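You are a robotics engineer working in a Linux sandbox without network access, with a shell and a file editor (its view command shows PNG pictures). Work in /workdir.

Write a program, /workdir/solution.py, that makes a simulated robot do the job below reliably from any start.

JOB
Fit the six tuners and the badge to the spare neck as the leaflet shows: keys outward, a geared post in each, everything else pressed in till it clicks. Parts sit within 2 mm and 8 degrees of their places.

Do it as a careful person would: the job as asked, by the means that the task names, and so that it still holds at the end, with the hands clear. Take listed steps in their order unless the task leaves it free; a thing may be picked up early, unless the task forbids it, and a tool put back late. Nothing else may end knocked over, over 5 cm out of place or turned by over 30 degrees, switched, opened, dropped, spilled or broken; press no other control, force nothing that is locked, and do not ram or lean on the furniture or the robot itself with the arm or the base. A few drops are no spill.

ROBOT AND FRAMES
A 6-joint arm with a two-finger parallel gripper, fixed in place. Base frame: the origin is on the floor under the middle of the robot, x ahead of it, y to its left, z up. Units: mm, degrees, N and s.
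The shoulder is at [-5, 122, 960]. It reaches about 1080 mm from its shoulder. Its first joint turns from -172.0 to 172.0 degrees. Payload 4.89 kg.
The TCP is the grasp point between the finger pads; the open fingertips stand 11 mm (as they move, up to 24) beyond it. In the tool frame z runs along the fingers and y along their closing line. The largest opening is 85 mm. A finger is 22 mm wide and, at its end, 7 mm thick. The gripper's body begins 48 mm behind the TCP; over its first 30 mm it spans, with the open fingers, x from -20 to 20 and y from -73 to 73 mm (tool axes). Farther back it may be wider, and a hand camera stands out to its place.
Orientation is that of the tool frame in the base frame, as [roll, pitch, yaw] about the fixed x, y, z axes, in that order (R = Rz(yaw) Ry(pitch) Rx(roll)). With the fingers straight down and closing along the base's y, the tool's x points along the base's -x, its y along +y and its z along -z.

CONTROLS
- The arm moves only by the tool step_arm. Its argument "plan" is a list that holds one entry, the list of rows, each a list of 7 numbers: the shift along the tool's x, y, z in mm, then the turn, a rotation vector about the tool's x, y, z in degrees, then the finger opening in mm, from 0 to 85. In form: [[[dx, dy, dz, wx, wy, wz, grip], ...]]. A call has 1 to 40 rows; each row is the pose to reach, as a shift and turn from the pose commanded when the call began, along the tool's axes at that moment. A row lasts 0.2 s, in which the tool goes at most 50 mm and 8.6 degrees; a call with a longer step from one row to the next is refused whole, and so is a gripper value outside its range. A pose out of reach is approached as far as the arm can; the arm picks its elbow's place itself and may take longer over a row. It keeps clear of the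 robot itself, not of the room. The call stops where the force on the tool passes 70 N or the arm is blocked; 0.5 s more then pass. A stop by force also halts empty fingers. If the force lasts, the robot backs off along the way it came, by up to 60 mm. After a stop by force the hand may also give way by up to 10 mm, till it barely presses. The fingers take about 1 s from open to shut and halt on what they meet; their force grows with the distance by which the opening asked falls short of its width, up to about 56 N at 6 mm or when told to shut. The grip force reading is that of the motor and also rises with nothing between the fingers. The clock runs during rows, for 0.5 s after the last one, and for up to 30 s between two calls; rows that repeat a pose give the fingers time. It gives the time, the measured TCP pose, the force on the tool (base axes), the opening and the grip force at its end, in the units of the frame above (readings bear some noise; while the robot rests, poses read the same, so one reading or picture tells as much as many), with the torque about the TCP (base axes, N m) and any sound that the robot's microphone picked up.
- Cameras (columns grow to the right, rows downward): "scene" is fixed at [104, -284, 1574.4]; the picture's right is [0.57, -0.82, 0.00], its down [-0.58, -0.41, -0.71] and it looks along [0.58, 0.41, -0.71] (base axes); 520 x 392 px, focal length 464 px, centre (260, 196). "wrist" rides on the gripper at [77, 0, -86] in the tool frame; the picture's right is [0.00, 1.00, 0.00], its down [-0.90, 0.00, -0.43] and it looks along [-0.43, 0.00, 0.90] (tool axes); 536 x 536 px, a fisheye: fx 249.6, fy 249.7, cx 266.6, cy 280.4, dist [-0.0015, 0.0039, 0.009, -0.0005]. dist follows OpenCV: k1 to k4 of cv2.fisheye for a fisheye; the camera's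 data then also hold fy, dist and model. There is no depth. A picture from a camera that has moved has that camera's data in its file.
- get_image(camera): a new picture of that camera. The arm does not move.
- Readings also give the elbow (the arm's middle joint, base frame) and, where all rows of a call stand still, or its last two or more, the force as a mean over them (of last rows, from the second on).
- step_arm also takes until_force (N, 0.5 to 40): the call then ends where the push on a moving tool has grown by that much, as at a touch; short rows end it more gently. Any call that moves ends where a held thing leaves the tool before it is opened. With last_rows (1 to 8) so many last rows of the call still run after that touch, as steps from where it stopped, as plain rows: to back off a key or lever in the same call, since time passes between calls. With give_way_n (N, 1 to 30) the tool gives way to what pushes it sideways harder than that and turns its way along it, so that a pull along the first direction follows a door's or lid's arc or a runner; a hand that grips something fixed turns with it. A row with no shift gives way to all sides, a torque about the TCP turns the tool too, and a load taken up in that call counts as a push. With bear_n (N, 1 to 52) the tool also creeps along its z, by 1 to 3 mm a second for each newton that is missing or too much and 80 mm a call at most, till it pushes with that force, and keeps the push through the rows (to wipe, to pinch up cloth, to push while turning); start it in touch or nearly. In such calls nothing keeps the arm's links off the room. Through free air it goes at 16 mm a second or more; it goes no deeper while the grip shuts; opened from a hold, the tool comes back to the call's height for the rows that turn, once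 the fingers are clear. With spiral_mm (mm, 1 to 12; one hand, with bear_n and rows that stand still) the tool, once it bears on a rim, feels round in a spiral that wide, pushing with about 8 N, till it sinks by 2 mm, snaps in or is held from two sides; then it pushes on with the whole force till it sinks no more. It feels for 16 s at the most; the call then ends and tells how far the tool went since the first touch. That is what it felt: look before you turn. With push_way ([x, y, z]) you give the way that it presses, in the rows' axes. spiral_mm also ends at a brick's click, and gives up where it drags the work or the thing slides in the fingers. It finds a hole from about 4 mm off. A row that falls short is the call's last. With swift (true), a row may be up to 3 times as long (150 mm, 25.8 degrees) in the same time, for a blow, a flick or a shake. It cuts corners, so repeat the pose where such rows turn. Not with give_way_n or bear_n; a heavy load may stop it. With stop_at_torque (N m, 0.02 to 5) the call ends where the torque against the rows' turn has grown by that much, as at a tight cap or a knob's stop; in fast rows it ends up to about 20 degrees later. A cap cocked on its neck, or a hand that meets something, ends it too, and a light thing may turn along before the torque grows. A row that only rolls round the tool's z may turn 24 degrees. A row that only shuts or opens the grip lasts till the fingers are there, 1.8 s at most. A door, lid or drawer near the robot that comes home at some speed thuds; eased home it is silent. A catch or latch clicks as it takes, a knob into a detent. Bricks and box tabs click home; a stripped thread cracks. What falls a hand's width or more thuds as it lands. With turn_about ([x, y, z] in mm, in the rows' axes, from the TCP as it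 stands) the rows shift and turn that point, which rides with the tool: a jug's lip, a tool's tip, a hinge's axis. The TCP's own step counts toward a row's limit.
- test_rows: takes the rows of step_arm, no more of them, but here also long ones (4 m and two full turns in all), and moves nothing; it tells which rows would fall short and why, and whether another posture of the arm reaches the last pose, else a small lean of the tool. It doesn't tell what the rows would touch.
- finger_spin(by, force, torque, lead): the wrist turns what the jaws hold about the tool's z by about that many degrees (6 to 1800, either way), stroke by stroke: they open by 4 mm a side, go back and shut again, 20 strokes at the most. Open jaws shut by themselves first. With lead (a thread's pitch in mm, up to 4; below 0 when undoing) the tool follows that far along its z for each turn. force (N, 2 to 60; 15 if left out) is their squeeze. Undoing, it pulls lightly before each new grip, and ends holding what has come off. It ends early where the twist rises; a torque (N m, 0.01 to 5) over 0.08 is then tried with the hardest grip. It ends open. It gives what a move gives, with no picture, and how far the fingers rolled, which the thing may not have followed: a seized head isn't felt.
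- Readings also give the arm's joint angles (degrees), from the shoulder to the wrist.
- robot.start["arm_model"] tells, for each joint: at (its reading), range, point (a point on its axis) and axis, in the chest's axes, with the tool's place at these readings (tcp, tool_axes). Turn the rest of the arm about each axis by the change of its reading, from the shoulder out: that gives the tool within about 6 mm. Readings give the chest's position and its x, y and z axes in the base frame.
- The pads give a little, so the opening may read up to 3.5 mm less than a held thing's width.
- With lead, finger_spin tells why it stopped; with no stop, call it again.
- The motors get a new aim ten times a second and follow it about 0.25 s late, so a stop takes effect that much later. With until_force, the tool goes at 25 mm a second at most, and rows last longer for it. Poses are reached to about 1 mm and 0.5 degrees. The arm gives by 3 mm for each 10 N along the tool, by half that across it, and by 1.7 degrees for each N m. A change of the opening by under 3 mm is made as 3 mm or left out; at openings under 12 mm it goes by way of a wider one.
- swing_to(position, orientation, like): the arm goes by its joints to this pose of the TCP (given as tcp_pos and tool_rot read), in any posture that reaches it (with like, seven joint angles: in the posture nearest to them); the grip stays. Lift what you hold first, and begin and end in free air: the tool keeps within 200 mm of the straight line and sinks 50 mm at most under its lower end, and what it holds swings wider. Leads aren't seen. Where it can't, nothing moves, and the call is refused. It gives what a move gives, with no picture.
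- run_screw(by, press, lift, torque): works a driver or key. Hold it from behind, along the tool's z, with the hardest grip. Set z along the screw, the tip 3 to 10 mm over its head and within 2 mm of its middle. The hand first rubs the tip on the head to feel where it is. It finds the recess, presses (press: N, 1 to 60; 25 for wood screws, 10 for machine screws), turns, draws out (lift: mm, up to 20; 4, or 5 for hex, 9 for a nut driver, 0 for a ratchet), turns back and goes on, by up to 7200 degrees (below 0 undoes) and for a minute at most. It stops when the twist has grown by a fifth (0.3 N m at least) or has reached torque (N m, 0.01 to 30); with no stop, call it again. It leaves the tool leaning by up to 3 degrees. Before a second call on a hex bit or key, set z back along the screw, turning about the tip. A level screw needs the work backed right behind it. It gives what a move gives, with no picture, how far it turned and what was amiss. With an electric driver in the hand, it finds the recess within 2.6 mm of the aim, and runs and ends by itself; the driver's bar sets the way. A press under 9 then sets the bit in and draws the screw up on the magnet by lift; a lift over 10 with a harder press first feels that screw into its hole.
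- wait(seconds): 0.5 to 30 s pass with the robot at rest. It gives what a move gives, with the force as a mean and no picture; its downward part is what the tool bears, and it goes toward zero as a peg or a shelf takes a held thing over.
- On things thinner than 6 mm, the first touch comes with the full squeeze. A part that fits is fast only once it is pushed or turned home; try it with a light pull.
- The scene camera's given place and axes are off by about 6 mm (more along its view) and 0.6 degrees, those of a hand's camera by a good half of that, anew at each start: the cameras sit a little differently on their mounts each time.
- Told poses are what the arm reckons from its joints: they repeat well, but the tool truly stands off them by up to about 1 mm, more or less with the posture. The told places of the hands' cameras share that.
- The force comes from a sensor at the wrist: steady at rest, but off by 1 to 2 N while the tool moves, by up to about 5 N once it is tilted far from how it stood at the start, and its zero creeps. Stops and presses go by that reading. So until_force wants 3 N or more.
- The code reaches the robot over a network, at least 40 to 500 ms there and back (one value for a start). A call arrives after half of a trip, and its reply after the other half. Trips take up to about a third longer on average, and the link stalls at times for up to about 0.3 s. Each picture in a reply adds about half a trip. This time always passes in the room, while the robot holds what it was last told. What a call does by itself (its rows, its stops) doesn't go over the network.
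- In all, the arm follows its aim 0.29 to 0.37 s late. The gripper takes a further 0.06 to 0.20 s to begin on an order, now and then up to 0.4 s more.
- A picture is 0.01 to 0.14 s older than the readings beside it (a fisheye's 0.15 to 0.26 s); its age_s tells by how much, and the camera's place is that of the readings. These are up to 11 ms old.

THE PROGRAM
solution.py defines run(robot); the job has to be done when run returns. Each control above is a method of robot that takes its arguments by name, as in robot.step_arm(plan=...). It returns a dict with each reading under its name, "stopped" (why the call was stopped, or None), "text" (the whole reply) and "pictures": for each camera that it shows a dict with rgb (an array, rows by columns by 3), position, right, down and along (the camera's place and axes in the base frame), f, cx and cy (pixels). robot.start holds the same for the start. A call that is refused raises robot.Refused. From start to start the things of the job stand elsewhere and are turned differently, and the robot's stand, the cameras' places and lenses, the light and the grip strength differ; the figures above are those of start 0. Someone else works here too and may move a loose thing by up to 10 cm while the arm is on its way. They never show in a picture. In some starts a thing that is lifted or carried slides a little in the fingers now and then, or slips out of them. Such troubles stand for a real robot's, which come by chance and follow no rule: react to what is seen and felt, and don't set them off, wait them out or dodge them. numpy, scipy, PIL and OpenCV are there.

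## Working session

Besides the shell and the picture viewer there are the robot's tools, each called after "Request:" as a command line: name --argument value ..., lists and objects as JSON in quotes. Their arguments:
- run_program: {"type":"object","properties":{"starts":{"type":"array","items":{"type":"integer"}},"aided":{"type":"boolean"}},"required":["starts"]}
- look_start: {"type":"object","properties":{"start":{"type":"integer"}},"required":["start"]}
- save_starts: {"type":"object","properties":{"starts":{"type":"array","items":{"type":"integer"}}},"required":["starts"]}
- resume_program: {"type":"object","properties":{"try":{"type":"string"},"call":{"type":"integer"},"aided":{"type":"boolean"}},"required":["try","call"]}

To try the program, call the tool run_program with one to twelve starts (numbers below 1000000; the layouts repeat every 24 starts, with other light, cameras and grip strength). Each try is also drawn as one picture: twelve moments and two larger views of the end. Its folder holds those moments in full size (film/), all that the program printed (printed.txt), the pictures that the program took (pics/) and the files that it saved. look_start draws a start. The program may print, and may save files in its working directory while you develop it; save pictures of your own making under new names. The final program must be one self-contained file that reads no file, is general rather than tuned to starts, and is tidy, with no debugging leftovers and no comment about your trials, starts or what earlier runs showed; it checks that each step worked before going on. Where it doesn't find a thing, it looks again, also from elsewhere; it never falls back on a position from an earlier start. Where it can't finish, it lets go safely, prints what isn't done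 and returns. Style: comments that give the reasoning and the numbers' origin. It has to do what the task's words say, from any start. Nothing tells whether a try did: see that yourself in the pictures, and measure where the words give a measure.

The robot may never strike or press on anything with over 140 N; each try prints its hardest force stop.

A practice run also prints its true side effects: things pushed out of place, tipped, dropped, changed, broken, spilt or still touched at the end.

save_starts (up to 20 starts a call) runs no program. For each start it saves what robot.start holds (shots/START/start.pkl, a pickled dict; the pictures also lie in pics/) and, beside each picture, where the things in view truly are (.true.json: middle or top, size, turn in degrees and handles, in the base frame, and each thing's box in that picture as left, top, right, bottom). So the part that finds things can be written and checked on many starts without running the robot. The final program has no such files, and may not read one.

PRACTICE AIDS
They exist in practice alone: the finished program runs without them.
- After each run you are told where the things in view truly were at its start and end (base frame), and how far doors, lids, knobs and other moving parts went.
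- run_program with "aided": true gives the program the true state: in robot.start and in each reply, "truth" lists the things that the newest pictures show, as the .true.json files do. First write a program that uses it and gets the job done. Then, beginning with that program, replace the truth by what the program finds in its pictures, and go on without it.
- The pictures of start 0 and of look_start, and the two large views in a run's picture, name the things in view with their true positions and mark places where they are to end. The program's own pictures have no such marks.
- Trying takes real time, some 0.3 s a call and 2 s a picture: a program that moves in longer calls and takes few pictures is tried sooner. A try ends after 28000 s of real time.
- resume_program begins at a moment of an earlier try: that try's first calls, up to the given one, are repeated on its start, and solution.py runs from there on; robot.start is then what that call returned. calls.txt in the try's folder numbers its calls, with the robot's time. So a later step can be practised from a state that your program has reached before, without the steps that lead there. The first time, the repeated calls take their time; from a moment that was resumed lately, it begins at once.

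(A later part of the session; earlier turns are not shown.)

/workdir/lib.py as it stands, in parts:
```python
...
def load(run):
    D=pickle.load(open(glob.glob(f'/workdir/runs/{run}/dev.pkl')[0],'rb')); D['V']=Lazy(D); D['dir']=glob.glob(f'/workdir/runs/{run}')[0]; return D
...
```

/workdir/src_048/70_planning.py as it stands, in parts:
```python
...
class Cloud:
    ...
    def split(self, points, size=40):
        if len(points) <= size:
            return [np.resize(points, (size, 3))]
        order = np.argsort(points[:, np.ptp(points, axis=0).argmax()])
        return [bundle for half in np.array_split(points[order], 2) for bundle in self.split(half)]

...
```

Request:
run_program --starts '[324,325,326,327,328,329,330,331,332,333,334,335]' --aided false

```text
start 324: the program ran to its end; ended at 1712 s after 574 calls; force stops 0; side effects: none; picture: runs/048_start324/film.png
truly, at the start (base frame, mm): geared post middle [585.0, -313.0, 762.0], turned -177.0 degrees; geared post middle [633.0, -187.0, 762.0], turned -12.0 degrees; geared post middle [462.0, -385.0, 762.0], turned 137.0 degrees; geared post middle [591.0, -239.0, 762.0], turned 97.0 degrees; geared post middle [728.0, -549.0, 762.0], turned -28.0 degrees; geared post middle [392.0, -497.0, 762.0], turned -39.0 degrees; treble tuner middle [607.0, -431.0, 752.0], turned -161.0 degrees; treble tuner middle [741.0, -216.0, 762.0], turned -135.0 degrees; treble tuner middle [900.0, -189.0, 752.0], turned -13.0 degrees; bass tuner middle [1008.0, -19.0, 750.0], turned -174.0 degrees; bass tuner middle [798.0, -457.0, 752.0], turned -58.0 degrees; bass tuner middle [682.0, -227.0, 762.0], turned -135.0 degrees; tuner cap middle [446.0, -476.0, 763.0], turned -131.0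 degrees; tuner cap middle [479.0, -504.0, 763.0], turned -131.0 degrees; tuner cap middle [511.0, -532.0, 763.0], turned -131.0 degrees; tuner cap middle [544.0, -560.0, 763.0], turned -131.0 degrees
truly, at the end (base frame, mm): treble tuner middle [712.0, -496.0, 792.0], turned -136.0 degrees; treble tuner middle [774.0, -434.0, 792.0], turned -135.0 degrees; treble tuner middle [742.0, -465.0, 792.0], turned -137.0 degrees; bass tuner middle [657.0, -441.0, 792.0], turned -136.0 degrees; bass tuner middle [687.0, -410.0, 792.0], turned -133.0 degrees; bass tuner middle [719.0, -379.0, 792.0], turned -134.0 degrees; tuner cap middle [764.0, -419.0, 803.0], turned -135.0 degrees; tuner cap middle [733.0, -450.0, 803.0], turned -164.0 degrees; tuner cap middle [702.0, -419.0, 803.0], turned -159.0 degrees; tuner cap middle [733.0, -388.0, 803.0], turned -148.0 degrees; tuner cap middle [671.0, -450.0, 803.0], turned -133.0 degrees; tuner cap middle [702.0, -482.0, 803.0], turned -163.0 degrees; pearl badge middle [659.0, -494.0, 789.0], turned 74.0 degrees; badge holder middle [566.0, -368.0, 747.0], turned -135.0 degrees; gear holder middle [543.0, -527.0, 760.0], turned -131.0 degrees; tuner holder middle [750.0, -184.0, 750.0], turned -135.0 degrees
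All parts are fitted.

start 325: the program ran to its end; ended at 1926 s after 658 calls; force stops 0; side effects: none; picture: runs/048_start325/film.png
truly, at the start (base frame, mm): geared post middle [699.0, 529.0, 762.0], turned -69.0 degrees; geared post middle [656.0, 570.0, 762.0], turned 100.0 degrees; geared post middle [688.0, 384.0, 762.0], turned 30.0 degrees; geared post middle [454.0, 808.0, 762.0], turned 90.0 degrees; geared post middle [641.0, 376.0, 762.0], turned 63.0 degrees; geared post middle [385.0, 616.0, 762.0], turned 120.0 degrees; treble tuner middle [57.0, 838.0, 750.0], turned 143.0 degrees; treble tuner middle [270.0, 614.0, 762.0], turned -47.0 degrees; treble tuner middle [438.0, 733.0, 752.0], turned 3.0 degrees; bass tuner middle [176.0, 664.0, 762.0], turned -47.0 degrees; bass tuner middle [164.0, 839.0, 752.0], turned 129.0 degrees; bass tuner middle [248.0, 747.0, 752.0], turned -134.0 degrees; tuner cap middle [475.0, 339.0, 763.0], turned -47.0 degrees; tuner cap middle [506.0, 369.0, 763.0], turned -47.0 degrees; tuner cap middle [538.0, 398.0, 763.0], turned -47.0 degrees; tuner cap middle [569.0, 428.0, 763.0], turned -47.0 degrees
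truly, at the end (base frame, mm): treble tuner middle [469.0, 668.0, 792.0], turned -45.0 degrees; treble tuner middle [500.0, 637.0, 792.0], turned -45.0 degrees; treble tuner middle [531.0, 606.0, 792.0], turned -45.0 degrees; bass tuner middle [445.0, 581.0, 792.0], turned -44.0 degrees; bass tuner middle [414.0, 613.0, 792.0], turned -46.0 degrees; bass tuner middle [477.0, 550.0, 792.0], turned -44.0 degrees; tuner cap middle [486.0, 565.0, 803.0], turned -62.0 degrees; tuner cap middle [486.0, 627.0, 803.0], turned -61.0 degrees; tuner cap middle [455.0, 658.0, 803.0], turned -77.0 degrees; tuner cap middle [455.0, 596.0, 803.0], turned -62.0 degrees; tuner cap middle [517.0, 596.0, 803.0], turned -62.0 degrees; tuner cap middle [424.0, 627.0, 803.0], turned -62.0 degrees; pearl badge middle [529.0, 553.0, 789.0], turned -151.0 degrees; badge holder middle [403.0, 460.0, 747.0], turned -45.0 degrees; gear holder middle [536.0, 431.0, 760.0], turned -47.0 degrees; tuner holder middle [238.0, 623.0, 750.0], turned -47.0 degrees
Setback: the bass tuner is not in the fingers as it should be.
Setback: the post is not in the fingers as it should be.
Setback: the post is not in the fingers as it should be.
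All parts are fitted.

start 326: the program ran to its end; ended at 1713 s after 591 calls; force stops 0; side effects: none; picture: runs/048_start326/film.png
truly, at the start (base frame, mm): geared post middle [598.0, 124.0, 762.0], turned -173.0 degrees; geared post middle [818.0, -12.0, 762.0], turned -110.0 degrees; geared post middle [648.0, -11.0, 762.0], turned 100.0 degrees; geared post middle [512.0, -9.0, 762.0], turned 33.0 degrees; geared post middle [936.0, 106.0, 762.0], turned -148.0 degrees; geared post middle [533.0, -126.0, 762.0], turned 54.0 degrees; treble tuner middle [710.0, 433.0, 752.0], turned -80.0 degrees; treble tuner middle [530.0, 490.0, 750.0], turned 2.0 degrees; treble tuner middle [632.0, 180.0, 762.0], turned -90.0 degrees; bass tuner middle [612.0, 535.0, 752.0], turned -157.0 degrees; bass tuner middle [598.0, 330.0, 762.0], turned -90.0 degrees; bass tuner middle [704.0, 146.0, 750.0], turned 1.0 degrees; tuner cap middle [616.0, -115.0, 763.0], turned -90.0 degrees; tuner cap middle [659.0, -115.0, 763.0], turned -90.0 degrees; tuner cap middle [702.0, -116.0, 763.0], turned -90.0 degrees; tuner cap middle [745.0, -116.0, 763.0], turned -90.0 degrees
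truly, at the end (base frame, mm): treble tuner middle [804.0, 53.0, 792.0], turned -88.0 degrees; treble tuner middle [804.0, 96.0, 792.0], turned -92.0 degrees; treble tuner middle [804.0, 141.0, 792.0], turned -88.0 degrees; bass tuner middle [726.0, 96.0, 792.0], turned -89.0 degrees; bass tuner middle [726.0, 140.0, 792.0], turned -90.0 degrees; bass tuner middle [726.0, 52.0, 792.0], turned -89.0 degrees; tuner cap middle [787.0, 144.0, 803.0], turned -89.0 degrees; tuner cap middle [787.0, 56.0, 803.0], turned -118.0 degrees; tuner cap middle [743.0, 100.0, 803.0], turned -121.0 degrees; tuner cap middle [743.0, 56.0, 803.0], turned -136.0 degrees; tuner cap middle [787.0, 100.0, 803.0], turned -105.0 degrees; tuner cap middle [743.0, 144.0, 803.0], turned -120.0 degrees; pearl badge middle [765.0, 17.0, 789.0], turned -116.0 degrees; badge holder middle [610.0, 40.0, 747.0], turned -90.0 degrees; gear holder middle [723.0, -91.0, 760.0], turned -90.0 degrees; tuner holder middle [615.0, 309.0, 750.0], turned -90.0 degrees
Setback: the post is not in the fingers as it should be.
All parts are fitted.

start 327: the program ran to its end; ended at 1989 s after 737 calls; force stops 0; side effects: none; picture: runs/048_start327/film.png
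truly, at the start (base frame, mm): geared post middle [485.0, -216.0, 762.0], turned 138.0 degrees; geared post middle [398.0, -264.0, 762.0], turned 143.0 degrees; geared post middle [668.0, -593.0, 762.0], turned 148.0 degrees; geared post middle [731.0, -179.0, 762.0], turned 2.0 degrees; geared post middle [499.0, -313.0, 766.0], turned 43.0 degrees; treble tuner middle [828.0, 50.0, 762.0], turned -129.0 degrees; treble tuner middle [970.0, 109.0, 752.0], turned -100.0 degrees; treble tuner middle [764.0, -367.0, 752.0], turned 102.0 degrees; bass tuner middle [770.0, 33.0, 762.0], turned -130.0 degrees; bass tuner middle [855.0, -85.0, 752.0], turned 58.0 degrees; bass tuner middle [640.0, -267.0, 752.0], turned -21.0 degrees; tuner cap middle [427.0, -353.0, 763.0], turned -128.0 degrees; tuner cap middle [461.0, -379.0, 763.0], turned -128.0 degrees; tuner cap middle [495.0, -406.0, 763.0], turned -128.0 degrees; tuner cap middle [529.0, -433.0, 763.0], turned -128.0 degrees; tuner cap middle [563.0, -459.0, 763.0], turned -128.0 degrees
truly, at the end (base frame, mm): treble tuner middle [774.0, -292.0, 792.0], turned -136.0 degrees; treble tuner middle [743.0, -324.0, 792.0], turned -135.0 degrees; treble tuner middle [712.0, -355.0, 792.0], turned -136.0 degrees; bass tuner middle [657.0, -300.0, 792.0], turned -135.0 degrees; bass tuner middle [687.0, -269.0, 792.0], turned -133.0 degrees; bass tuner middle [719.0, -237.0, 792.0], turned -136.0 degrees; tuner cap middle [764.0, -278.0, 803.0], turned -135.0 degrees; tuner cap middle [702.0, -340.0, 803.0], turned -163.0 degrees; tuner cap middle [702.0, -278.0, 803.0], turned -150.0 degrees; tuner cap middle [671.0, -309.0, 803.0], turned -118.0 degrees; tuner cap middle [733.0, -309.0, 803.0], turned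 -163.0 degrees; tuner cap middle [733.0, -247.0, 803.0], turned -149.0 degrees; pearl badge middle [659.0, -352.0, 789.0], turned -52.0 degrees; badge holder middle [566.0, -226.0, 747.0], turned -135.0 degrees; gear holder middle [527.0, -400.0, 760.0], turned -128.0 degrees; tuner holder middle [738.0, -33.0, 750.0], turned -129.0 degrees
Setback: the bass tuner is not in the fingers as it should be.
Setback: the post is not in the fingers as it should be.
Setback: the post is not in the fingers as it should be.
Setback: the post is not in the fingers as it should be.
Setback: the post is not in the fingers as it should be.
All parts are fitted.

start 328: the program ran to its end; ended at 1812 s after 606 calls; force stops 0; side effects: none; picture: runs/048_start328/film.png
truly, at the start (base frame, mm): geared post middle [861.0, -67.0, 762.0], turned -88.0 degrees; geared post middle [931.0, -105.0, 762.0], turned 157.0 degrees; geared post middle [660.0, 27.0, 762.0], turned 8.0 degrees; geared post middle [928.0, 221.0, 762.0], turned 57.0 degrees; geared post middle [784.0, 197.0, 762.0], turned 101.0 degrees; geared post middle [958.0, 337.0, 762.0], turned 18.0 degrees; treble tuner middle [809.0, 574.0, 752.0], turned -77.0 degrees; treble tuner middle [727.0, 372.0, 762.0], turned -90.0 degrees; treble tuner middle [727.0, 272.0, 762.0], turned -90.0 degrees; bass tuner middle [804.0, 498.0, 752.0], turned -13.0 degrees; bass tuner middle [795.0, 284.0, 752.0], turned 162.0 degrees; bass tuner middle [616.0, 253.0, 752.0], turned 164.0 degrees; tuner cap middle [706.0, -2.0, 763.0], turned -95.0 degrees; tuner cap middle [749.0, -6.0, 763.0], turned -95.0 degrees; tuner cap middle [792.0, -9.0, 763.0], turned -95.0 degrees; tuner cap middle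 [835.0, -13.0, 763.0], turned -95.0 degrees
truly, at the end (base frame, mm): treble tuner middle [904.0, 152.0, 792.0], turned -91.0 degrees; treble tuner middle [904.0, 241.0, 792.0], turned -89.0 degrees; treble tuner middle [904.0, 197.0, 792.0], turned -90.0 degrees; bass tuner middle [826.0, 196.0, 792.0], turned -87.0 degrees; bass tuner middle [826.0, 152.0, 792.0], turned -89.0 degrees; bass tuner middle [826.0, 241.0, 792.0], turned -91.0 degrees; tuner cap middle [843.0, 156.0, 803.0], turned -107.0 degrees; tuner cap middle [887.0, 244.0, 803.0], turned -110.0 degrees; tuner cap middle [887.0, 200.0, 803.0], turned -115.0 degrees; tuner cap middle [843.0, 244.0, 803.0], turned -108.0 degrees; tuner cap middle [887.0, 156.0, 803.0], turned -112.0 degrees; tuner cap middle [843.0, 200.0, 803.0], turned -107.0 degrees; pearl badge middle [865.0, 117.0, 789.0], turned 23.0 degrees; badge holder middle [710.0, 140.0, 747.0], turned -90.0 degrees; gear holder middle [815.0, 14.0, 760.0], turned -95.0 degrees; tuner holder middle [710.0, 400.0, 750.0], turned -90.0 degrees
Setback: the bass tuner does not go in.
Setback: the badge is no longer where it was.
Setback: there is no badge where one was expected.
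All parts are fitted.

start 329: the program ran to its end; ended at 1580 s after 566 calls; force stops 0; side effects: none; picture: runs/048_start329/film.png
truly, at the start (base frame, mm): geared post middle [570.0, 179.0, 762.0], turned -123.0 degrees; geared post middle [594.0, 299.0, 762.0], turned 59.0 degrees; geared post middle [714.0, 346.0, 762.0], turned 145.0 degrees; geared post middle [612.0, 192.0, 762.0], turned -6.0 degrees; geared post middle [535.0, 133.0, 762.0], turned -162.0 degrees; geared post middle [704.0, 245.0, 762.0], turned 85.0 degrees; treble tuner middle [697.0, 615.0, 752.0], turned -52.0 degrees; treble tuner middle [596.0, 473.0, 762.0], turned -86.0 degrees; treble tuner middle [604.0, 373.0, 762.0], turned -86.0 degrees; bass tuner middle [555.0, 570.0, 762.0], turned -86.0 degrees; bass tuner middle [653.0, 762.0, 752.0], turned -123.0 degrees; bass tuner middle [703.0, 490.0, 750.0], turned -92.0 degrees; tuner cap middle [592.0, 69.0, 763.0], turned -89.0 degrees; tuner cap middle [635.0, 70.0, 763.0], turned -89.0 degrees; tuner cap middle [678.0, 70.0, 763.0], turned -89.0 degrees; tuner cap middle [721.0, 71.0, 763.0], turned -89.0 degrees
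truly, at the end (base frame, mm): treble tuner middle [804.0, 253.0, 792.0], turned -90.0 degrees; treble tuner middle [804.0, 296.0, 792.0], turned -90.0 degrees; treble tuner middle [804.0, 341.0, 792.0], turned -90.0 degrees; bass tuner middle [726.0, 340.0, 792.0], turned -89.0 degrees; bass tuner middle [726.0, 296.0, 792.0], turned -89.0 degrees; bass tuner middle [726.0, 253.0, 792.0], turned -90.0 degrees; tuner cap middle [787.0, 344.0, 803.0], turned -89.0 degrees; tuner cap middle [787.0, 256.0, 803.0], turned -104.0 degrees; tuner cap middle [743.0, 256.0, 803.0], turned -120.0 degrees; tuner cap middle [787.0, 300.0, 803.0], turned -119.0 degrees; tuner cap middle [743.0, 300.0, 803.0], turned -134.0 degrees; tuner cap middle [743.0, 344.0, 803.0], turned -119.0 degrees; pearl badge middle [765.0, 217.0, 789.0], turned 64.0 degrees; badge holder middle [610.0, 240.0, 747.0], turned -90.0 degrees; gear holder middle [698.0, 94.0, 760.0], turned -89.0 degrees; tuner holder middle [577.0, 500.0, 750.0], turned -86.0 degrees
All parts are fitted.

start 330: the program ran to its end; ended at 1689 s after 570 calls; force stops 0; side effects: none; picture: runs/048_start330/film.png
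truly, at the start (base frame, mm): geared post middle [743.0, -357.0, 762.0], turned 40.0 degrees; geared post middle [480.0, -224.0, 762.0], turned 68.0 degrees; geared post middle [559.0, -293.0, 762.0], turned 135.0 degrees; geared post middle [771.0, -321.0, 762.0], turned 128.0 degrees; geared post middle [520.0, -542.0, 762.0], turned 42.0 degrees; geared post middle [701.0, -335.0, 762.0], turned -130.0 degrees; treble tuner middle [817.0, -59.0, 752.0], turned -22.0 degrees; treble tuner middle [537.0, -98.0, 750.0], turned 53.0 degrees; treble tuner middle [791.0, -228.0, 750.0], turned -145.0 degrees; bass tuner middle [704.0, -151.0, 750.0], turned -35.0 degrees; bass tuner middle [668.0, 88.0, 752.0], turned 130.0 degrees; bass tuner middle [610.0, -214.0, 750.0], turned -45.0 degrees; tuner cap middle [407.0, -304.0, 763.0], turned -135.0 degrees; tuner cap middle [437.0, -334.0, 763.0], turned -135.0 degrees; tuner cap middle [468.0, -365.0, 763.0], turned -135.0 degrees; tuner cap middle [498.0, -395.0, 763.0], turned -135.0 degrees
truly, at the end (base frame, mm): treble tuner middle [707.0, -288.0, 792.0], turned -136.0 degrees; treble tuner middle [739.0, -257.0, 792.0], turned -135.0 degrees; treble tuner middle [676.0, -319.0, 792.0], turned -137.0 degrees; bass tuner middle [621.0, -264.0, 792.0], turned -134.0 degrees; bass tuner middle [683.0, -202.0, 792.0], turned -135.0 degrees; bass tuner middle [652.0, -233.0, 792.0], turned -135.0 degrees; tuner cap middle [636.0, -274.0, 803.0], turned -166.0 degrees; tuner cap middle [667.0, -243.0, 803.0], turned -165.0 degrees; tuner cap middle [698.0, -211.0, 803.0], turned -152.0 degrees; tuner cap middle [729.0, -243.0, 803.0], turned -151.0 degrees; tuner cap middle [667.0, -305.0, 803.0], turned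 -165.0 degrees; tuner cap middle [698.0, -274.0, 803.0], turned -137.0 degrees; pearl badge middle [624.0, -317.0, 789.0], turned 54.0 degrees; badge holder middle [530.0, -191.0, 747.0], turned -135.0 degrees; gear holder middle [500.0, -362.0, 760.0], turned -135.0 degrees; tuner holder middle [714.0, -7.0, 750.0], turned -135.0 degrees
All parts are fitted.

start 331: the program ran to its end; ended at 1595 s after 576 calls; force stops 0; side effects: none; picture: runs/048_start331/film.png
truly, at the start (base frame, mm): geared post middle [651.0, 105.0, 762.0], turned 64.0 degrees; geared post middle [800.0, -92.0, 762.0], turned 96.0 degrees; geared post middle [762.0, 300.0, 762.0], turned -15.0 degrees; geared post middle [634.0, 319.0, 762.0], turned -164.0 degrees; geared post middle [813.0, 59.0, 762.0], turned 16.0 degrees; geared post middle [643.0, 141.0, 762.0], turned 139.0 degrees; treble tuner middle [657.0, 512.0, 752.0], turned -67.0 degrees; treble tuner middle [462.0, 455.0, 752.0], turned -154.0 degrees; treble tuner middle [478.0, 270.0, 750.0], turned 7.0 degrees; bass tuner middle [636.0, 441.0, 752.0], turned -179.0 degrees; bass tuner middle [543.0, 422.0, 762.0], turned -90.0 degrees; bass tuner middle [781.0, 243.0, 752.0], turned -168.0 degrees; tuner cap middle [553.0, -27.0, 763.0], turned -90.0 degrees; tuner cap middle [596.0, -27.0, 763.0], turned -90.0 degrees; tuner cap middle [639.0, -27.0, 763.0], turned -90.0 degrees; tuner cap middle [682.0, -27.0, 763.0], turned -90.0 degrees
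truly, at the end (base frame, mm): treble tuner middle [754.0, 152.0, 792.0], turned -90.0 degrees; treble tuner middle [754.0, 240.0, 792.0], turned -91.0 degrees; treble tuner middle [754.0, 196.0, 792.0], turned -90.0 degrees; bass tuner middle [676.0, 196.0, 792.0], turned -89.0 degrees; bass tuner middle [676.0, 241.0, 792.0], turned -90.0 degrees; bass tuner middle [676.0, 152.0, 792.0], turned -89.0 degrees; tuner cap middle [693.0, 244.0, 803.0], turned -120.0 degrees; tuner cap middle [693.0, 200.0, 803.0], turned -135.0 degrees; tuner cap middle [737.0, 244.0, 803.0], turned -105.0 degrees; tuner cap middle [737.0, 200.0, 803.0], turned -105.0 degrees; tuner cap middle [737.0, 156.0, 803.0], turned -106.0 degrees; tuner cap middle [693.0, 156.0, 803.0], turned -105.0 degrees; pearl badge middle [715.0, 117.0, 789.0], turned 102.0 degrees; badge holder middle [560.0, 140.0, 747.0], turned -90.0 degrees; gear holder middle [660.0, -2.0, 760.0], turned -90.0 degrees; tuner holder middle [560.0, 400.0, 750.0], turned -90.0 degrees
Setback: the badge is no longer where it was.
Setback: there is no badge where one was expected.
All parts are fitted.

start 332: the program ran to its end; ended at 1450 s after 537 calls; force stops 0; side effects: none; picture: runs/048_start332/film.png
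truly, at the start (base frame, mm): geared post middle [791.0, 62.0, 762.0], turned 68.0 degrees; geared post middle [828.0, 174.0, 762.0], turned -170.0 degrees; geared post middle [899.0, -9.0, 762.0], turned 112.0 degrees; geared post middle [565.0, 214.0, 762.0], turned -31.0 degrees; geared post middle [911.0, 46.0, 762.0], turned -55.0 degrees; geared post middle [586.0, 59.0, 762.0], turned 80.0 degrees; treble tuner middle [627.0, 522.0, 762.0], turned -90.0 degrees; treble tuner middle [627.0, 372.0, 762.0], turned -90.0 degrees; treble tuner middle [704.0, 372.0, 752.0], turned 16.0 degrees; bass tuner middle [651.0, 606.0, 752.0], turned -178.0 degrees; bass tuner middle [521.0, 234.0, 750.0], turned -4.0 degrees; bass tuner middle [532.0, 1.0, 750.0], turned -102.0 degrees; tuner cap middle [610.0, -47.0, 763.0], turned -89.0 degrees; tuner cap middle [653.0, -46.0, 763.0], turned -89.0 degrees; tuner cap middle [696.0, -45.0, 763.0], turned -89.0 degrees; tuner cap middle [739.0, -44.0, 763.0], turned -89.0 degrees
truly, at the end (base frame, mm): treble tuner middle [804.0, 153.0, 792.0], turned -89.0 degrees; treble tuner middle [804.0, 240.0, 792.0], turned -90.0 degrees; treble tuner middle [804.0, 196.0, 792.0], turned -90.0 degrees; bass tuner middle [726.0, 241.0, 792.0], turned -90.0 degrees; bass tuner middle [726.0, 152.0, 792.0], turned -89.0 degrees; bass tuner middle [726.0, 196.0, 792.0], turned -88.0 degrees; tuner cap middle [743.0, 244.0, 803.0], turned -104.0 degrees; tuner cap middle [787.0, 200.0, 803.0], turned -119.0 degrees; tuner cap middle [743.0, 156.0, 803.0], turned -119.0 degrees; tuner cap middle [787.0, 244.0, 803.0], turned -120.0 degrees; tuner cap middle [743.0, 200.0, 803.0], turned -104.0 degrees; tuner cap middle [787.0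, 156.0, 803.0], turned -45.0 degrees; pearl badge middle [765.0, 117.0, 789.0], turned 104.0 degrees; badge holder middle [610.0, 140.0, 747.0], turned -90.0 degrees; gear holder middle [717.0, -20.0, 760.0], turned -89.0 degrees; leaflet middle [981.0, 292.0, 873.0], turned -90.0 degrees
All parts are fitted.

start 333: the program ran to its end; ended at 1374 s after 517 calls; force stops 0; side effects: none; picture: runs/048_start333/film.png
truly, at the start (base frame, mm): geared post middle [770.0, 162.0, 762.0], turned 14.0 degrees; geared post middle [457.0, 164.0, 762.0], turned 64.0 degrees; geared post middle [619.0, 81.0, 762.0], turned 113.0 degrees; geared post middle [826.0, 64.0, 762.0], turned 159.0 degrees; geared post middle [785.0, 59.0, 762.0], turned -44.0 degrees; treble tuner middle [600.0, 581.0, 752.0], turned -17.0 degrees; treble tuner middle [577.0, 272.0, 762.0], turned -90.0 degrees; treble tuner middle [477.0, 67.0, 750.0], turned 167.0 degrees; bass tuner middle [463.0, 427.0, 752.0], turned 179.0 degrees; bass tuner middle [635.0, 173.0, 752.0], turned 172.0 degrees; bass tuner middle [643.0, 16.0, 750.0], turned 3.0 degrees; tuner cap middle [537.0, -114.0, 763.0], turned -95.0 degrees; tuner cap middle [580.0, -118.0, 763.0], turned -95.0 degrees; tuner cap middle [623.0, -122.0, 763.0], turned -95.0 degrees; tuner cap middle [665.0, -126.0, 763.0], turned -95.0 degrees; tuner cap middle [708.0, -130.0, 763.0], turned -95.0 degrees
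truly, at the end (base frame, mm): treble tuner middle [754.0, 97.0, 792.0], turned -90.0 degrees; treble tuner middle [754.0, 141.0, 792.0], turned -90.0 degrees; treble tuner middle [754.0, 52.0, 792.0], turned -90.0 degrees; bass tuner middle [676.0, 141.0, 792.0], turned -90.0 degrees; bass tuner middle [676.0, 52.0, 792.0], turned -90.0 degrees; bass tuner middle [676.0, 96.0, 792.0], turned -88.0 degrees; tuner cap middle [737.0, 56.0, 803.0], turned -92.0 degrees; tuner cap middle [737.0, 100.0, 803.0], turned -91.0 degrees; tuner cap middle [737.0, 144.0, 803.0], turned -92.0 degrees; tuner cap middle [693.0, 144.0, 803.0], turned -122.0 degrees; tuner cap middle [693.0, 100.0, 803.0], turned -146.0 degrees; tuner cap middle [693.0, 56.0, 803.0], turned -85.0 degrees; pearl badge middle [715.0, 17.0, 789.0], turned 2.0 degrees; badge holder middle [560.0, 40.0, 747.0], turned -90.0 degrees; gear holder middle [646.0, -100.0, 760.0], turned -95.0 degrees; tuner holder middle [560.0, 300.0, 750.0], turned -90.0 degrees
Setback: there is no clear way.
All parts are fitted.

start 334: the program ran to its end; ended at 1525 s after 544 calls; force stops 0; side effects: none; picture: runs/048_start334/film.png
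truly, at the start (base frame, mm): geared post middle [637.0, 263.0, 762.0], turned -80.0 degrees; geared post middle [582.0, 77.0, 762.0], turned -148.0 degrees; geared post middle [744.0, 137.0, 762.0], turned -80.0 degrees; geared post middle [632.0, 145.0, 762.0], turned 166.0 degrees; geared post middle [563.0, -1.0, 762.0], turned -147.0 degrees; geared post middle [713.0, 210.0, 762.0], turned -137.0 degrees; treble tuner middle [654.0, 680.0, 750.0], turned 87.0 degrees; treble tuner middle [772.0, 605.0, 752.0], turned 32.0 degrees; treble tuner middle [685.0, 331.0, 762.0], turned -90.0 degrees; bass tuner middle [559.0, 476.0, 752.0], turned 170.0 degrees; bass tuner middle [652.0, 482.0, 762.0], turned -90.0 degrees; bass tuner middle [651.0, 382.0, 762.0], turned -90.0 degrees; tuner cap middle [628.0, 19.0, 763.0], turned -91.0 degrees; tuner cap middle [671.0, 19.0, 763.0], turned -91.0 degrees; tuner cap middle [714.0, 18.0, 763.0], turned -91.0 degrees; tuner cap middle [757.0, 18.0, 763.0], turned -91.0 degrees
truly, at the end (base frame, mm): treble tuner middle [854.0, 247.0, 792.0], turned -89.0 degrees; treble tuner middle [854.0, 291.0, 792.0], turned -90.0 degrees; treble tuner middle [854.0, 203.0, 792.0], turned -88.0 degrees; bass tuner middle [776.0, 291.0, 792.0], turned -90.0 degrees; bass tuner middle [776.0, 202.0, 792.0], turned -89.0 degrees; bass tuner middle [776.0, 247.0, 792.0], turned -90.0 degrees; tuner cap middle [793.0, 294.0, 803.0], turned -120.0 degrees; tuner cap middle [793.0, 250.0, 803.0], turned -135.0 degrees; tuner cap middle [837.0, 294.0, 803.0], turned -105.0 degrees; tuner cap middle [793.0, 206.0, 803.0], turned -107.0 degrees; tuner cap middle [837.0, 250.0, 803.0], turned -106.0 degrees; tuner cap middle [837.0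, 206.0, 803.0], turned -107.0 degrees; pearl badge middle [815.0, 167.0, 789.0], turned -149.0 degrees; badge holder middle [660.0, 190.0, 747.0], turned -90.0 degrees; gear holder middle [736.0, 42.0, 760.0], turned -91.0 degrees; leaflet middle [1029.0, 294.0, 873.0], turned -96.0 degrees
All parts are fitted.

start 335: the program ran to its end; ended at 1604 s after 593 calls; force stops 0; side effects: none; picture: runs/048_start335/film.png
truly, at the start (base frame, mm): geared post middle [618.0, 40.0, 762.0], turned 42.0 degrees; geared post middle [708.0, -161.0, 762.0], turned 71.0 degrees; geared post middle [583.0, 19.0, 762.0], turned -95.0 degrees; geared post middle [492.0, -53.0, 762.0], turned 60.0 degrees; geared post middle [794.0, 104.0, 762.0], turned 87.0 degrees; geared post middle [552.0, 147.0, 762.0], turned 157.0 degrees; treble tuner middle [574.0, 626.0, 750.0], turned -21.0 degrees; treble tuner middle [639.0, 163.0, 750.0], turned 92.0 degrees; treble tuner middle [655.0, 483.0, 750.0], turned 117.0 degrees; bass tuner middle [659.0, 379.0, 752.0], turned 91.0 degrees; bass tuner middle [464.0, 345.0, 750.0], turned -37.0 degrees; bass tuner middle [468.0, 115.0, 750.0], turned -33.0 degrees; tuner cap middle [541.0, -79.0, 763.0], turned -95.0 degrees; tuner cap middle [584.0, -83.0, 763.0], turned -95.0 degrees; tuner cap middle [627.0, -87.0, 763.0], turned -95.0 degrees; tuner cap middle [670.0, -91.0, 763.0], turned -95.0 degrees
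truly, at the end (base frame, mm): treble tuner middle [754.0, 146.0, 792.0], turned -91.0 degrees; treble tuner middle [754.0, 191.0, 792.0], turned -90.0 degrees; treble tuner middle [754.0, 103.0, 792.0], turned -90.0 degrees; bass tuner middle [676.0, 190.0, 792.0], turned -90.0 degrees; bass tuner middle [676.0, 102.0, 792.0], turned -88.0 degrees; bass tuner middle [676.0, 146.0, 792.0], turned -89.0 degrees; tuner cap middle [737.0, 106.0, 803.0], turned -94.0 degrees; tuner cap middle [737.0, 194.0, 803.0], turned -92.0 degrees; tuner cap middle [693.0, 106.0, 803.0], turned -107.0 degrees; tuner cap middle [737.0, 150.0, 803.0], turned -116.0 degrees; tuner cap middle [693.0, 150.0, 803.0], turned -122.0 degrees; tuner cap middle [693.0, 194.0, 803.0], turned -122.0 degrees; pearl badge middle [715.0, 67.0, 789.0], turned 82.0 degrees; badge holder middle [560.0, 90.0, 747.0], turned -90.0 degrees; gear holder middle [650.0, -65.0, 760.0], turned -95.0 degrees; tuner holder middle [560.0, 350.0, 750.0], turned -90.0 degrees
Setback: the treble tuner is not in the fingers as it should be.
Setback: the post is not in the fingers as it should be.
All parts are fitted.
```

```bash
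cd /workdir && md5sum solution.py final_048.py runs/048_start324/solution.py && ls runs/048_start324 runs/048_start324/film && ls runs/048_start324/pics | wc -l && ls runs/048_start324/pics | tail -6 && cat runs/048_start324/pics/$(ls runs/048_start324/pics | grep json | tail -1) | head -c 900
```

```text
09a0fdfdb25b9597dc72c23a3b55a34b  solution.py
09a0fdfdb25b9597dc72c23a3b55a34b  final_048.py
09a0fdfdb25b9597dc72c23a3b55a34b  runs/048_start324/solution.py
runs/048_start324:
calls.txt
film
film.png
pics
printed.txt
solution.py

runs/048_start324/film:
00_0s.png
01_43s.png
02_84s.png
03_161s.png
04_257s.png
05_421s.png
06_582s.png
07_895s.png
08_1051s.png
09_1234s.png
10_1526s.png
11_1712s.png
304
618_wrist.json
618_wrist.png
622_wrist.json
622_wrist.png
628_wrist.json
628_wrist.png
{"position": [618.8, -560.5, 938.6], "right": [-0.8667, 0.4987, 0.0043], "down": [0.4526, 0.7829, 0.4268], "along": [0.2096, 0.3719, -0.9043], "f": 249.6, "cx": 266.6, "cy": 280.4, "fy": 249.7, "dist": [-0.0015, 0.0039, 0.009, -0.0005], "model": "fisheye", "age_s": 0.184}
```

View /workdir/runs/048_start327/film.png

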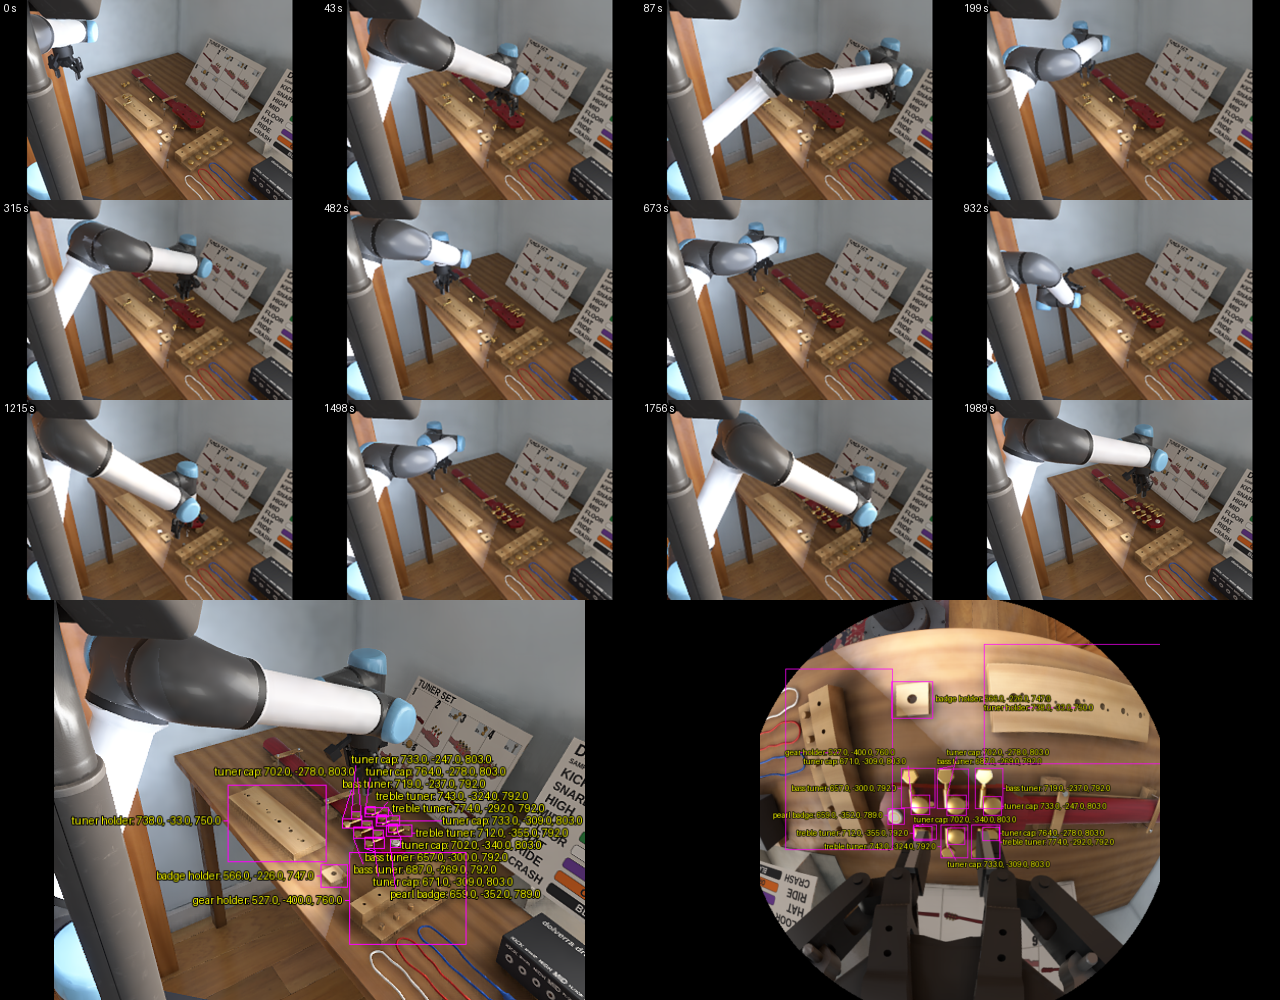

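```bash
cd /workdir && export OMP_NUM_THREADS=1 OPENBLAS_NUM_THREADS=1 && cat > t_posts48.py <<'E'
import glob,json,cv2,numpy as np
# the six caps' true places at the end (from the run's report)
caps={324:[(764,-419),(733,-450),(702,-419),(733,-388),(671,-450),(702,-482)],325:[(486,565),(486,627),(455,658),(455,596),(517,596),(424,627)],
326:[(787,144),(787,56),(743,100),(743,56),(787,100),(743,144)],327:[(764,-278),(702,-340),(702,-278),(671,-309),(733,-309),(733,-247)],
328:[(843,156),(887,244),(887,200),(843,244),(887,156),(843,200)],329:[(787,344),(787,256),(743,256),(787,300),(743,300),(743,344)],
330:[(636,-274),(667,-243),(698,-211),(729,-243),(667,-305),(698,-274)],331:[(693,244),(693,200),(737,244),(737,200),(737,156),(693,156)],
332:[(743,244),(787,200),(743,156),(787,244),(743,200),(787,156)],333:[(737,56),(737,100),(737,144),(693,144),(693,100),(693,56)],
334:[(793,294),(793,250),(837,294),(793,206),(837,250),(837,206)],335:[(737,106),(737,194),(693,106),(737,150),(693,150),(693,194)]}
def proj(c,X):
    R=np.array([c['right'],c['down'],c['along']]); p=(X-c['position'])@R.T; r=np.hypot(p[:,0],p[:,1]); t=np.arctan2(r,p[:,2])
    d=t*(1+sum(k*t**(2*i+2) for i,k in enumerate(c['dist']))); return np.c_[c['cx']+c['f']*d*p[:,0]/r,c['cy']+c['fy']*d*p[:,1]/r]
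rows=[]
for n,C in caps.items():
    X=np.c_[C,np.full(6,804.)]; pics=[]
    for f in sorted(glob.glob(f'runs/048_start{n}/pics/*_wrist.json'),key=lambda f:int(f.split('/')[-1].split('_')[0])):
        c=json.load(open(f))
        if np.linalg.norm(X.mean(0)-c['position'])<230: pics.append((f,c))
    row=[]
    for x in X:   # for each cup, the view in which its middle is least golden and well lit
        best=(-9,None)
        for f,c in pics[len(pics)//3:]:
            s=x-c['position']; d=np.linalg.norm(s)
            if -s[2]/d<.75 or d>190: continue
            u,v=proj(c,x[None])[0]
            if not(40<u<496 and 40<v<330): continue
            im=cv2.imread(f[:-4]+'png'); h=15*250/d; k=48/h
            cr=cv2.warpAffine(im,np.array([[k,0,48-k*u],[0,k,48-k*v]]),(96,96),flags=cv2.INTER_CUBIC)
            b,g,r=np.median(cr[38:58,38:58].reshape(-1,3),0)+1
            sc=min(b/r,.9)-(g<70)-d/2000
            if sc>best[0]: best=(sc,cr,f)
        cr=best[1].copy() if best[1] is not None else np.zeros((96,96,3),np.uint8)
        row.append(cr)
    cv2.putText(row[0],str(n),(2,12),0,.45,(255,255,255),1); rows.append(np.hstack(row))
cv2.imwrite('v/a.png',np.vstack([np.hstack([rows[i],np.zeros((96,12,3),np.uint8),rows[i+6]]) for i in range(6)]))
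E
timeout 550 python t_posts48.py
```

```text
(no output)
```

View /workdir/v/a.png

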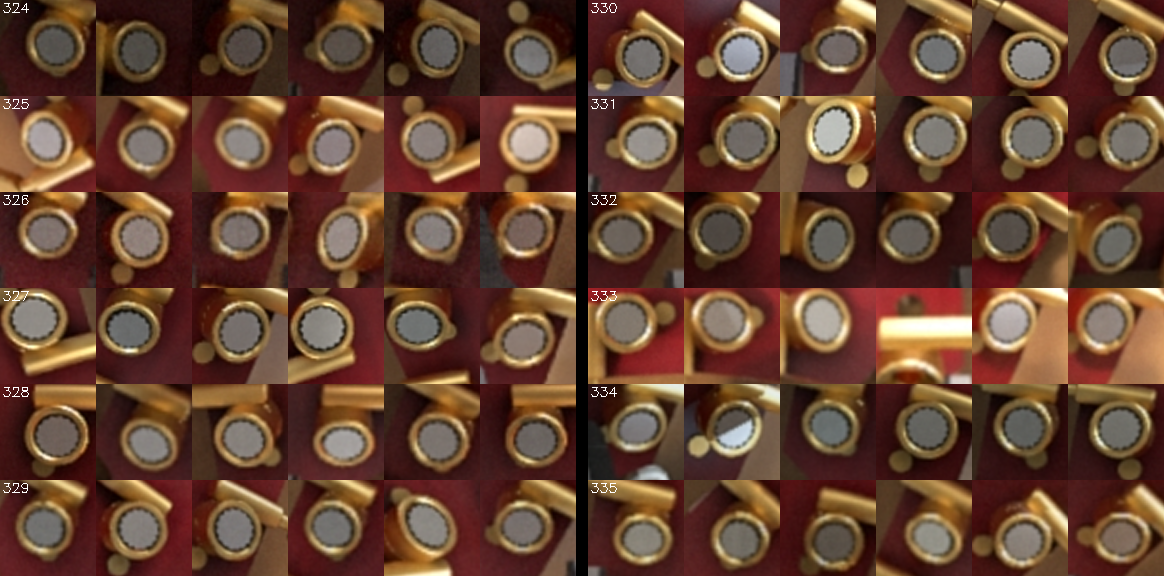

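```bash
cd /workdir && export OMP_NUM_THREADS=1 && cat > t_p333.py <<'E'
exec(open('t_posts48.py').read().split('rows=[]')[0])
x=np.array([693,144,804.]); out=[]
for f in sorted(glob.glob('runs/048_start333/pics/*_wrist.json'),key=lambda f:int(f.split('/')[-1].split('_')[0])):
    c=json.load(open(f)); s=x-c['position']; d=np.linalg.norm(s)
    if -s[2]/d<.7 or d>190: continue
    u,v=proj(c,x[None])[0]
    if not(30<u<506 and 30<v<340): continue
    k=60/(17*250/d); cr=cv2.warpAffine(cv2.imread(f[:-4]+'png'),np.array([[k,0,60-k*u],[0,k,60-k*v]]),(120,120),flags=cv2.INTER_CUBIC)
    cv2.putText(cr,f.split('/')[-1].split('_')[0],(2,12),0,.45,(255,255,255),1); out.append(cr)
out=out[-20:]
while len(out)%10: out.append(out[0]*0)
cv2.imwrite('v/a.png',np.vstack([np.hstack(out[i:i+10]) for i in range(0,len(out),10)]))
E
python t_p333.py; grep -c Setback runs/048_start*/printed.txt; cat runs/048_start*/printed.txt | sort | uniq -c; md5sum solution.py; grep -n -i -E "open\(|pickle|imread|truth|start [0-9]|trial|earlier run" solution.py
```

```text
runs/048_start324/printed.txt:0
runs/048_start325/printed.txt:3
runs/048_start326/printed.txt:1
runs/048_start327/printed.txt:5
runs/048_start328/printed.txt:3
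runs/048_start329/printed.txt:0
runs/048_start330/printed.txt:0
runs/048_start331/printed.txt:2
runs/048_start332/printed.txt:0
runs/048_start333/printed.txt:1
runs/048_start334/printed.txt:0
runs/048_start335/printed.txt:2
     12 All parts are fitted.
      2 Setback: the badge is no longer where it was.
      1 Setback: the bass tuner does not go in.
      2 Setback: the bass tuner is not in the fingers as it should be.
      8 Setback: the post is not in the fingers as it should be.
      1 Setback: the treble tuner is not in the fingers as it should be.
      2 Setback: there is no badge where one was expected.
      1 Setback: there is no clear way.
09a0fdfdb25b9597dc72c23a3b55a34b  solution.py
```

View /workdir/v/a.png

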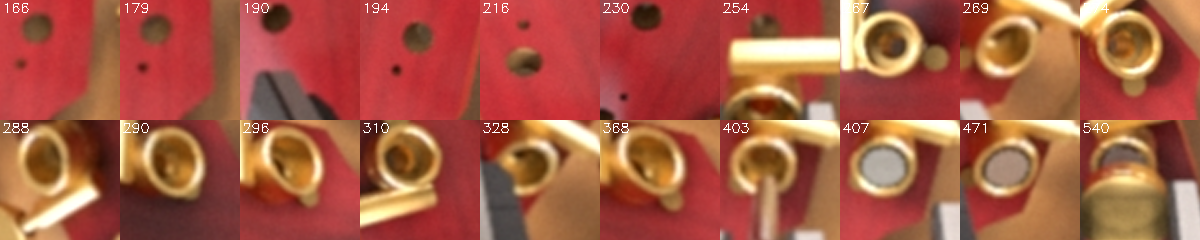

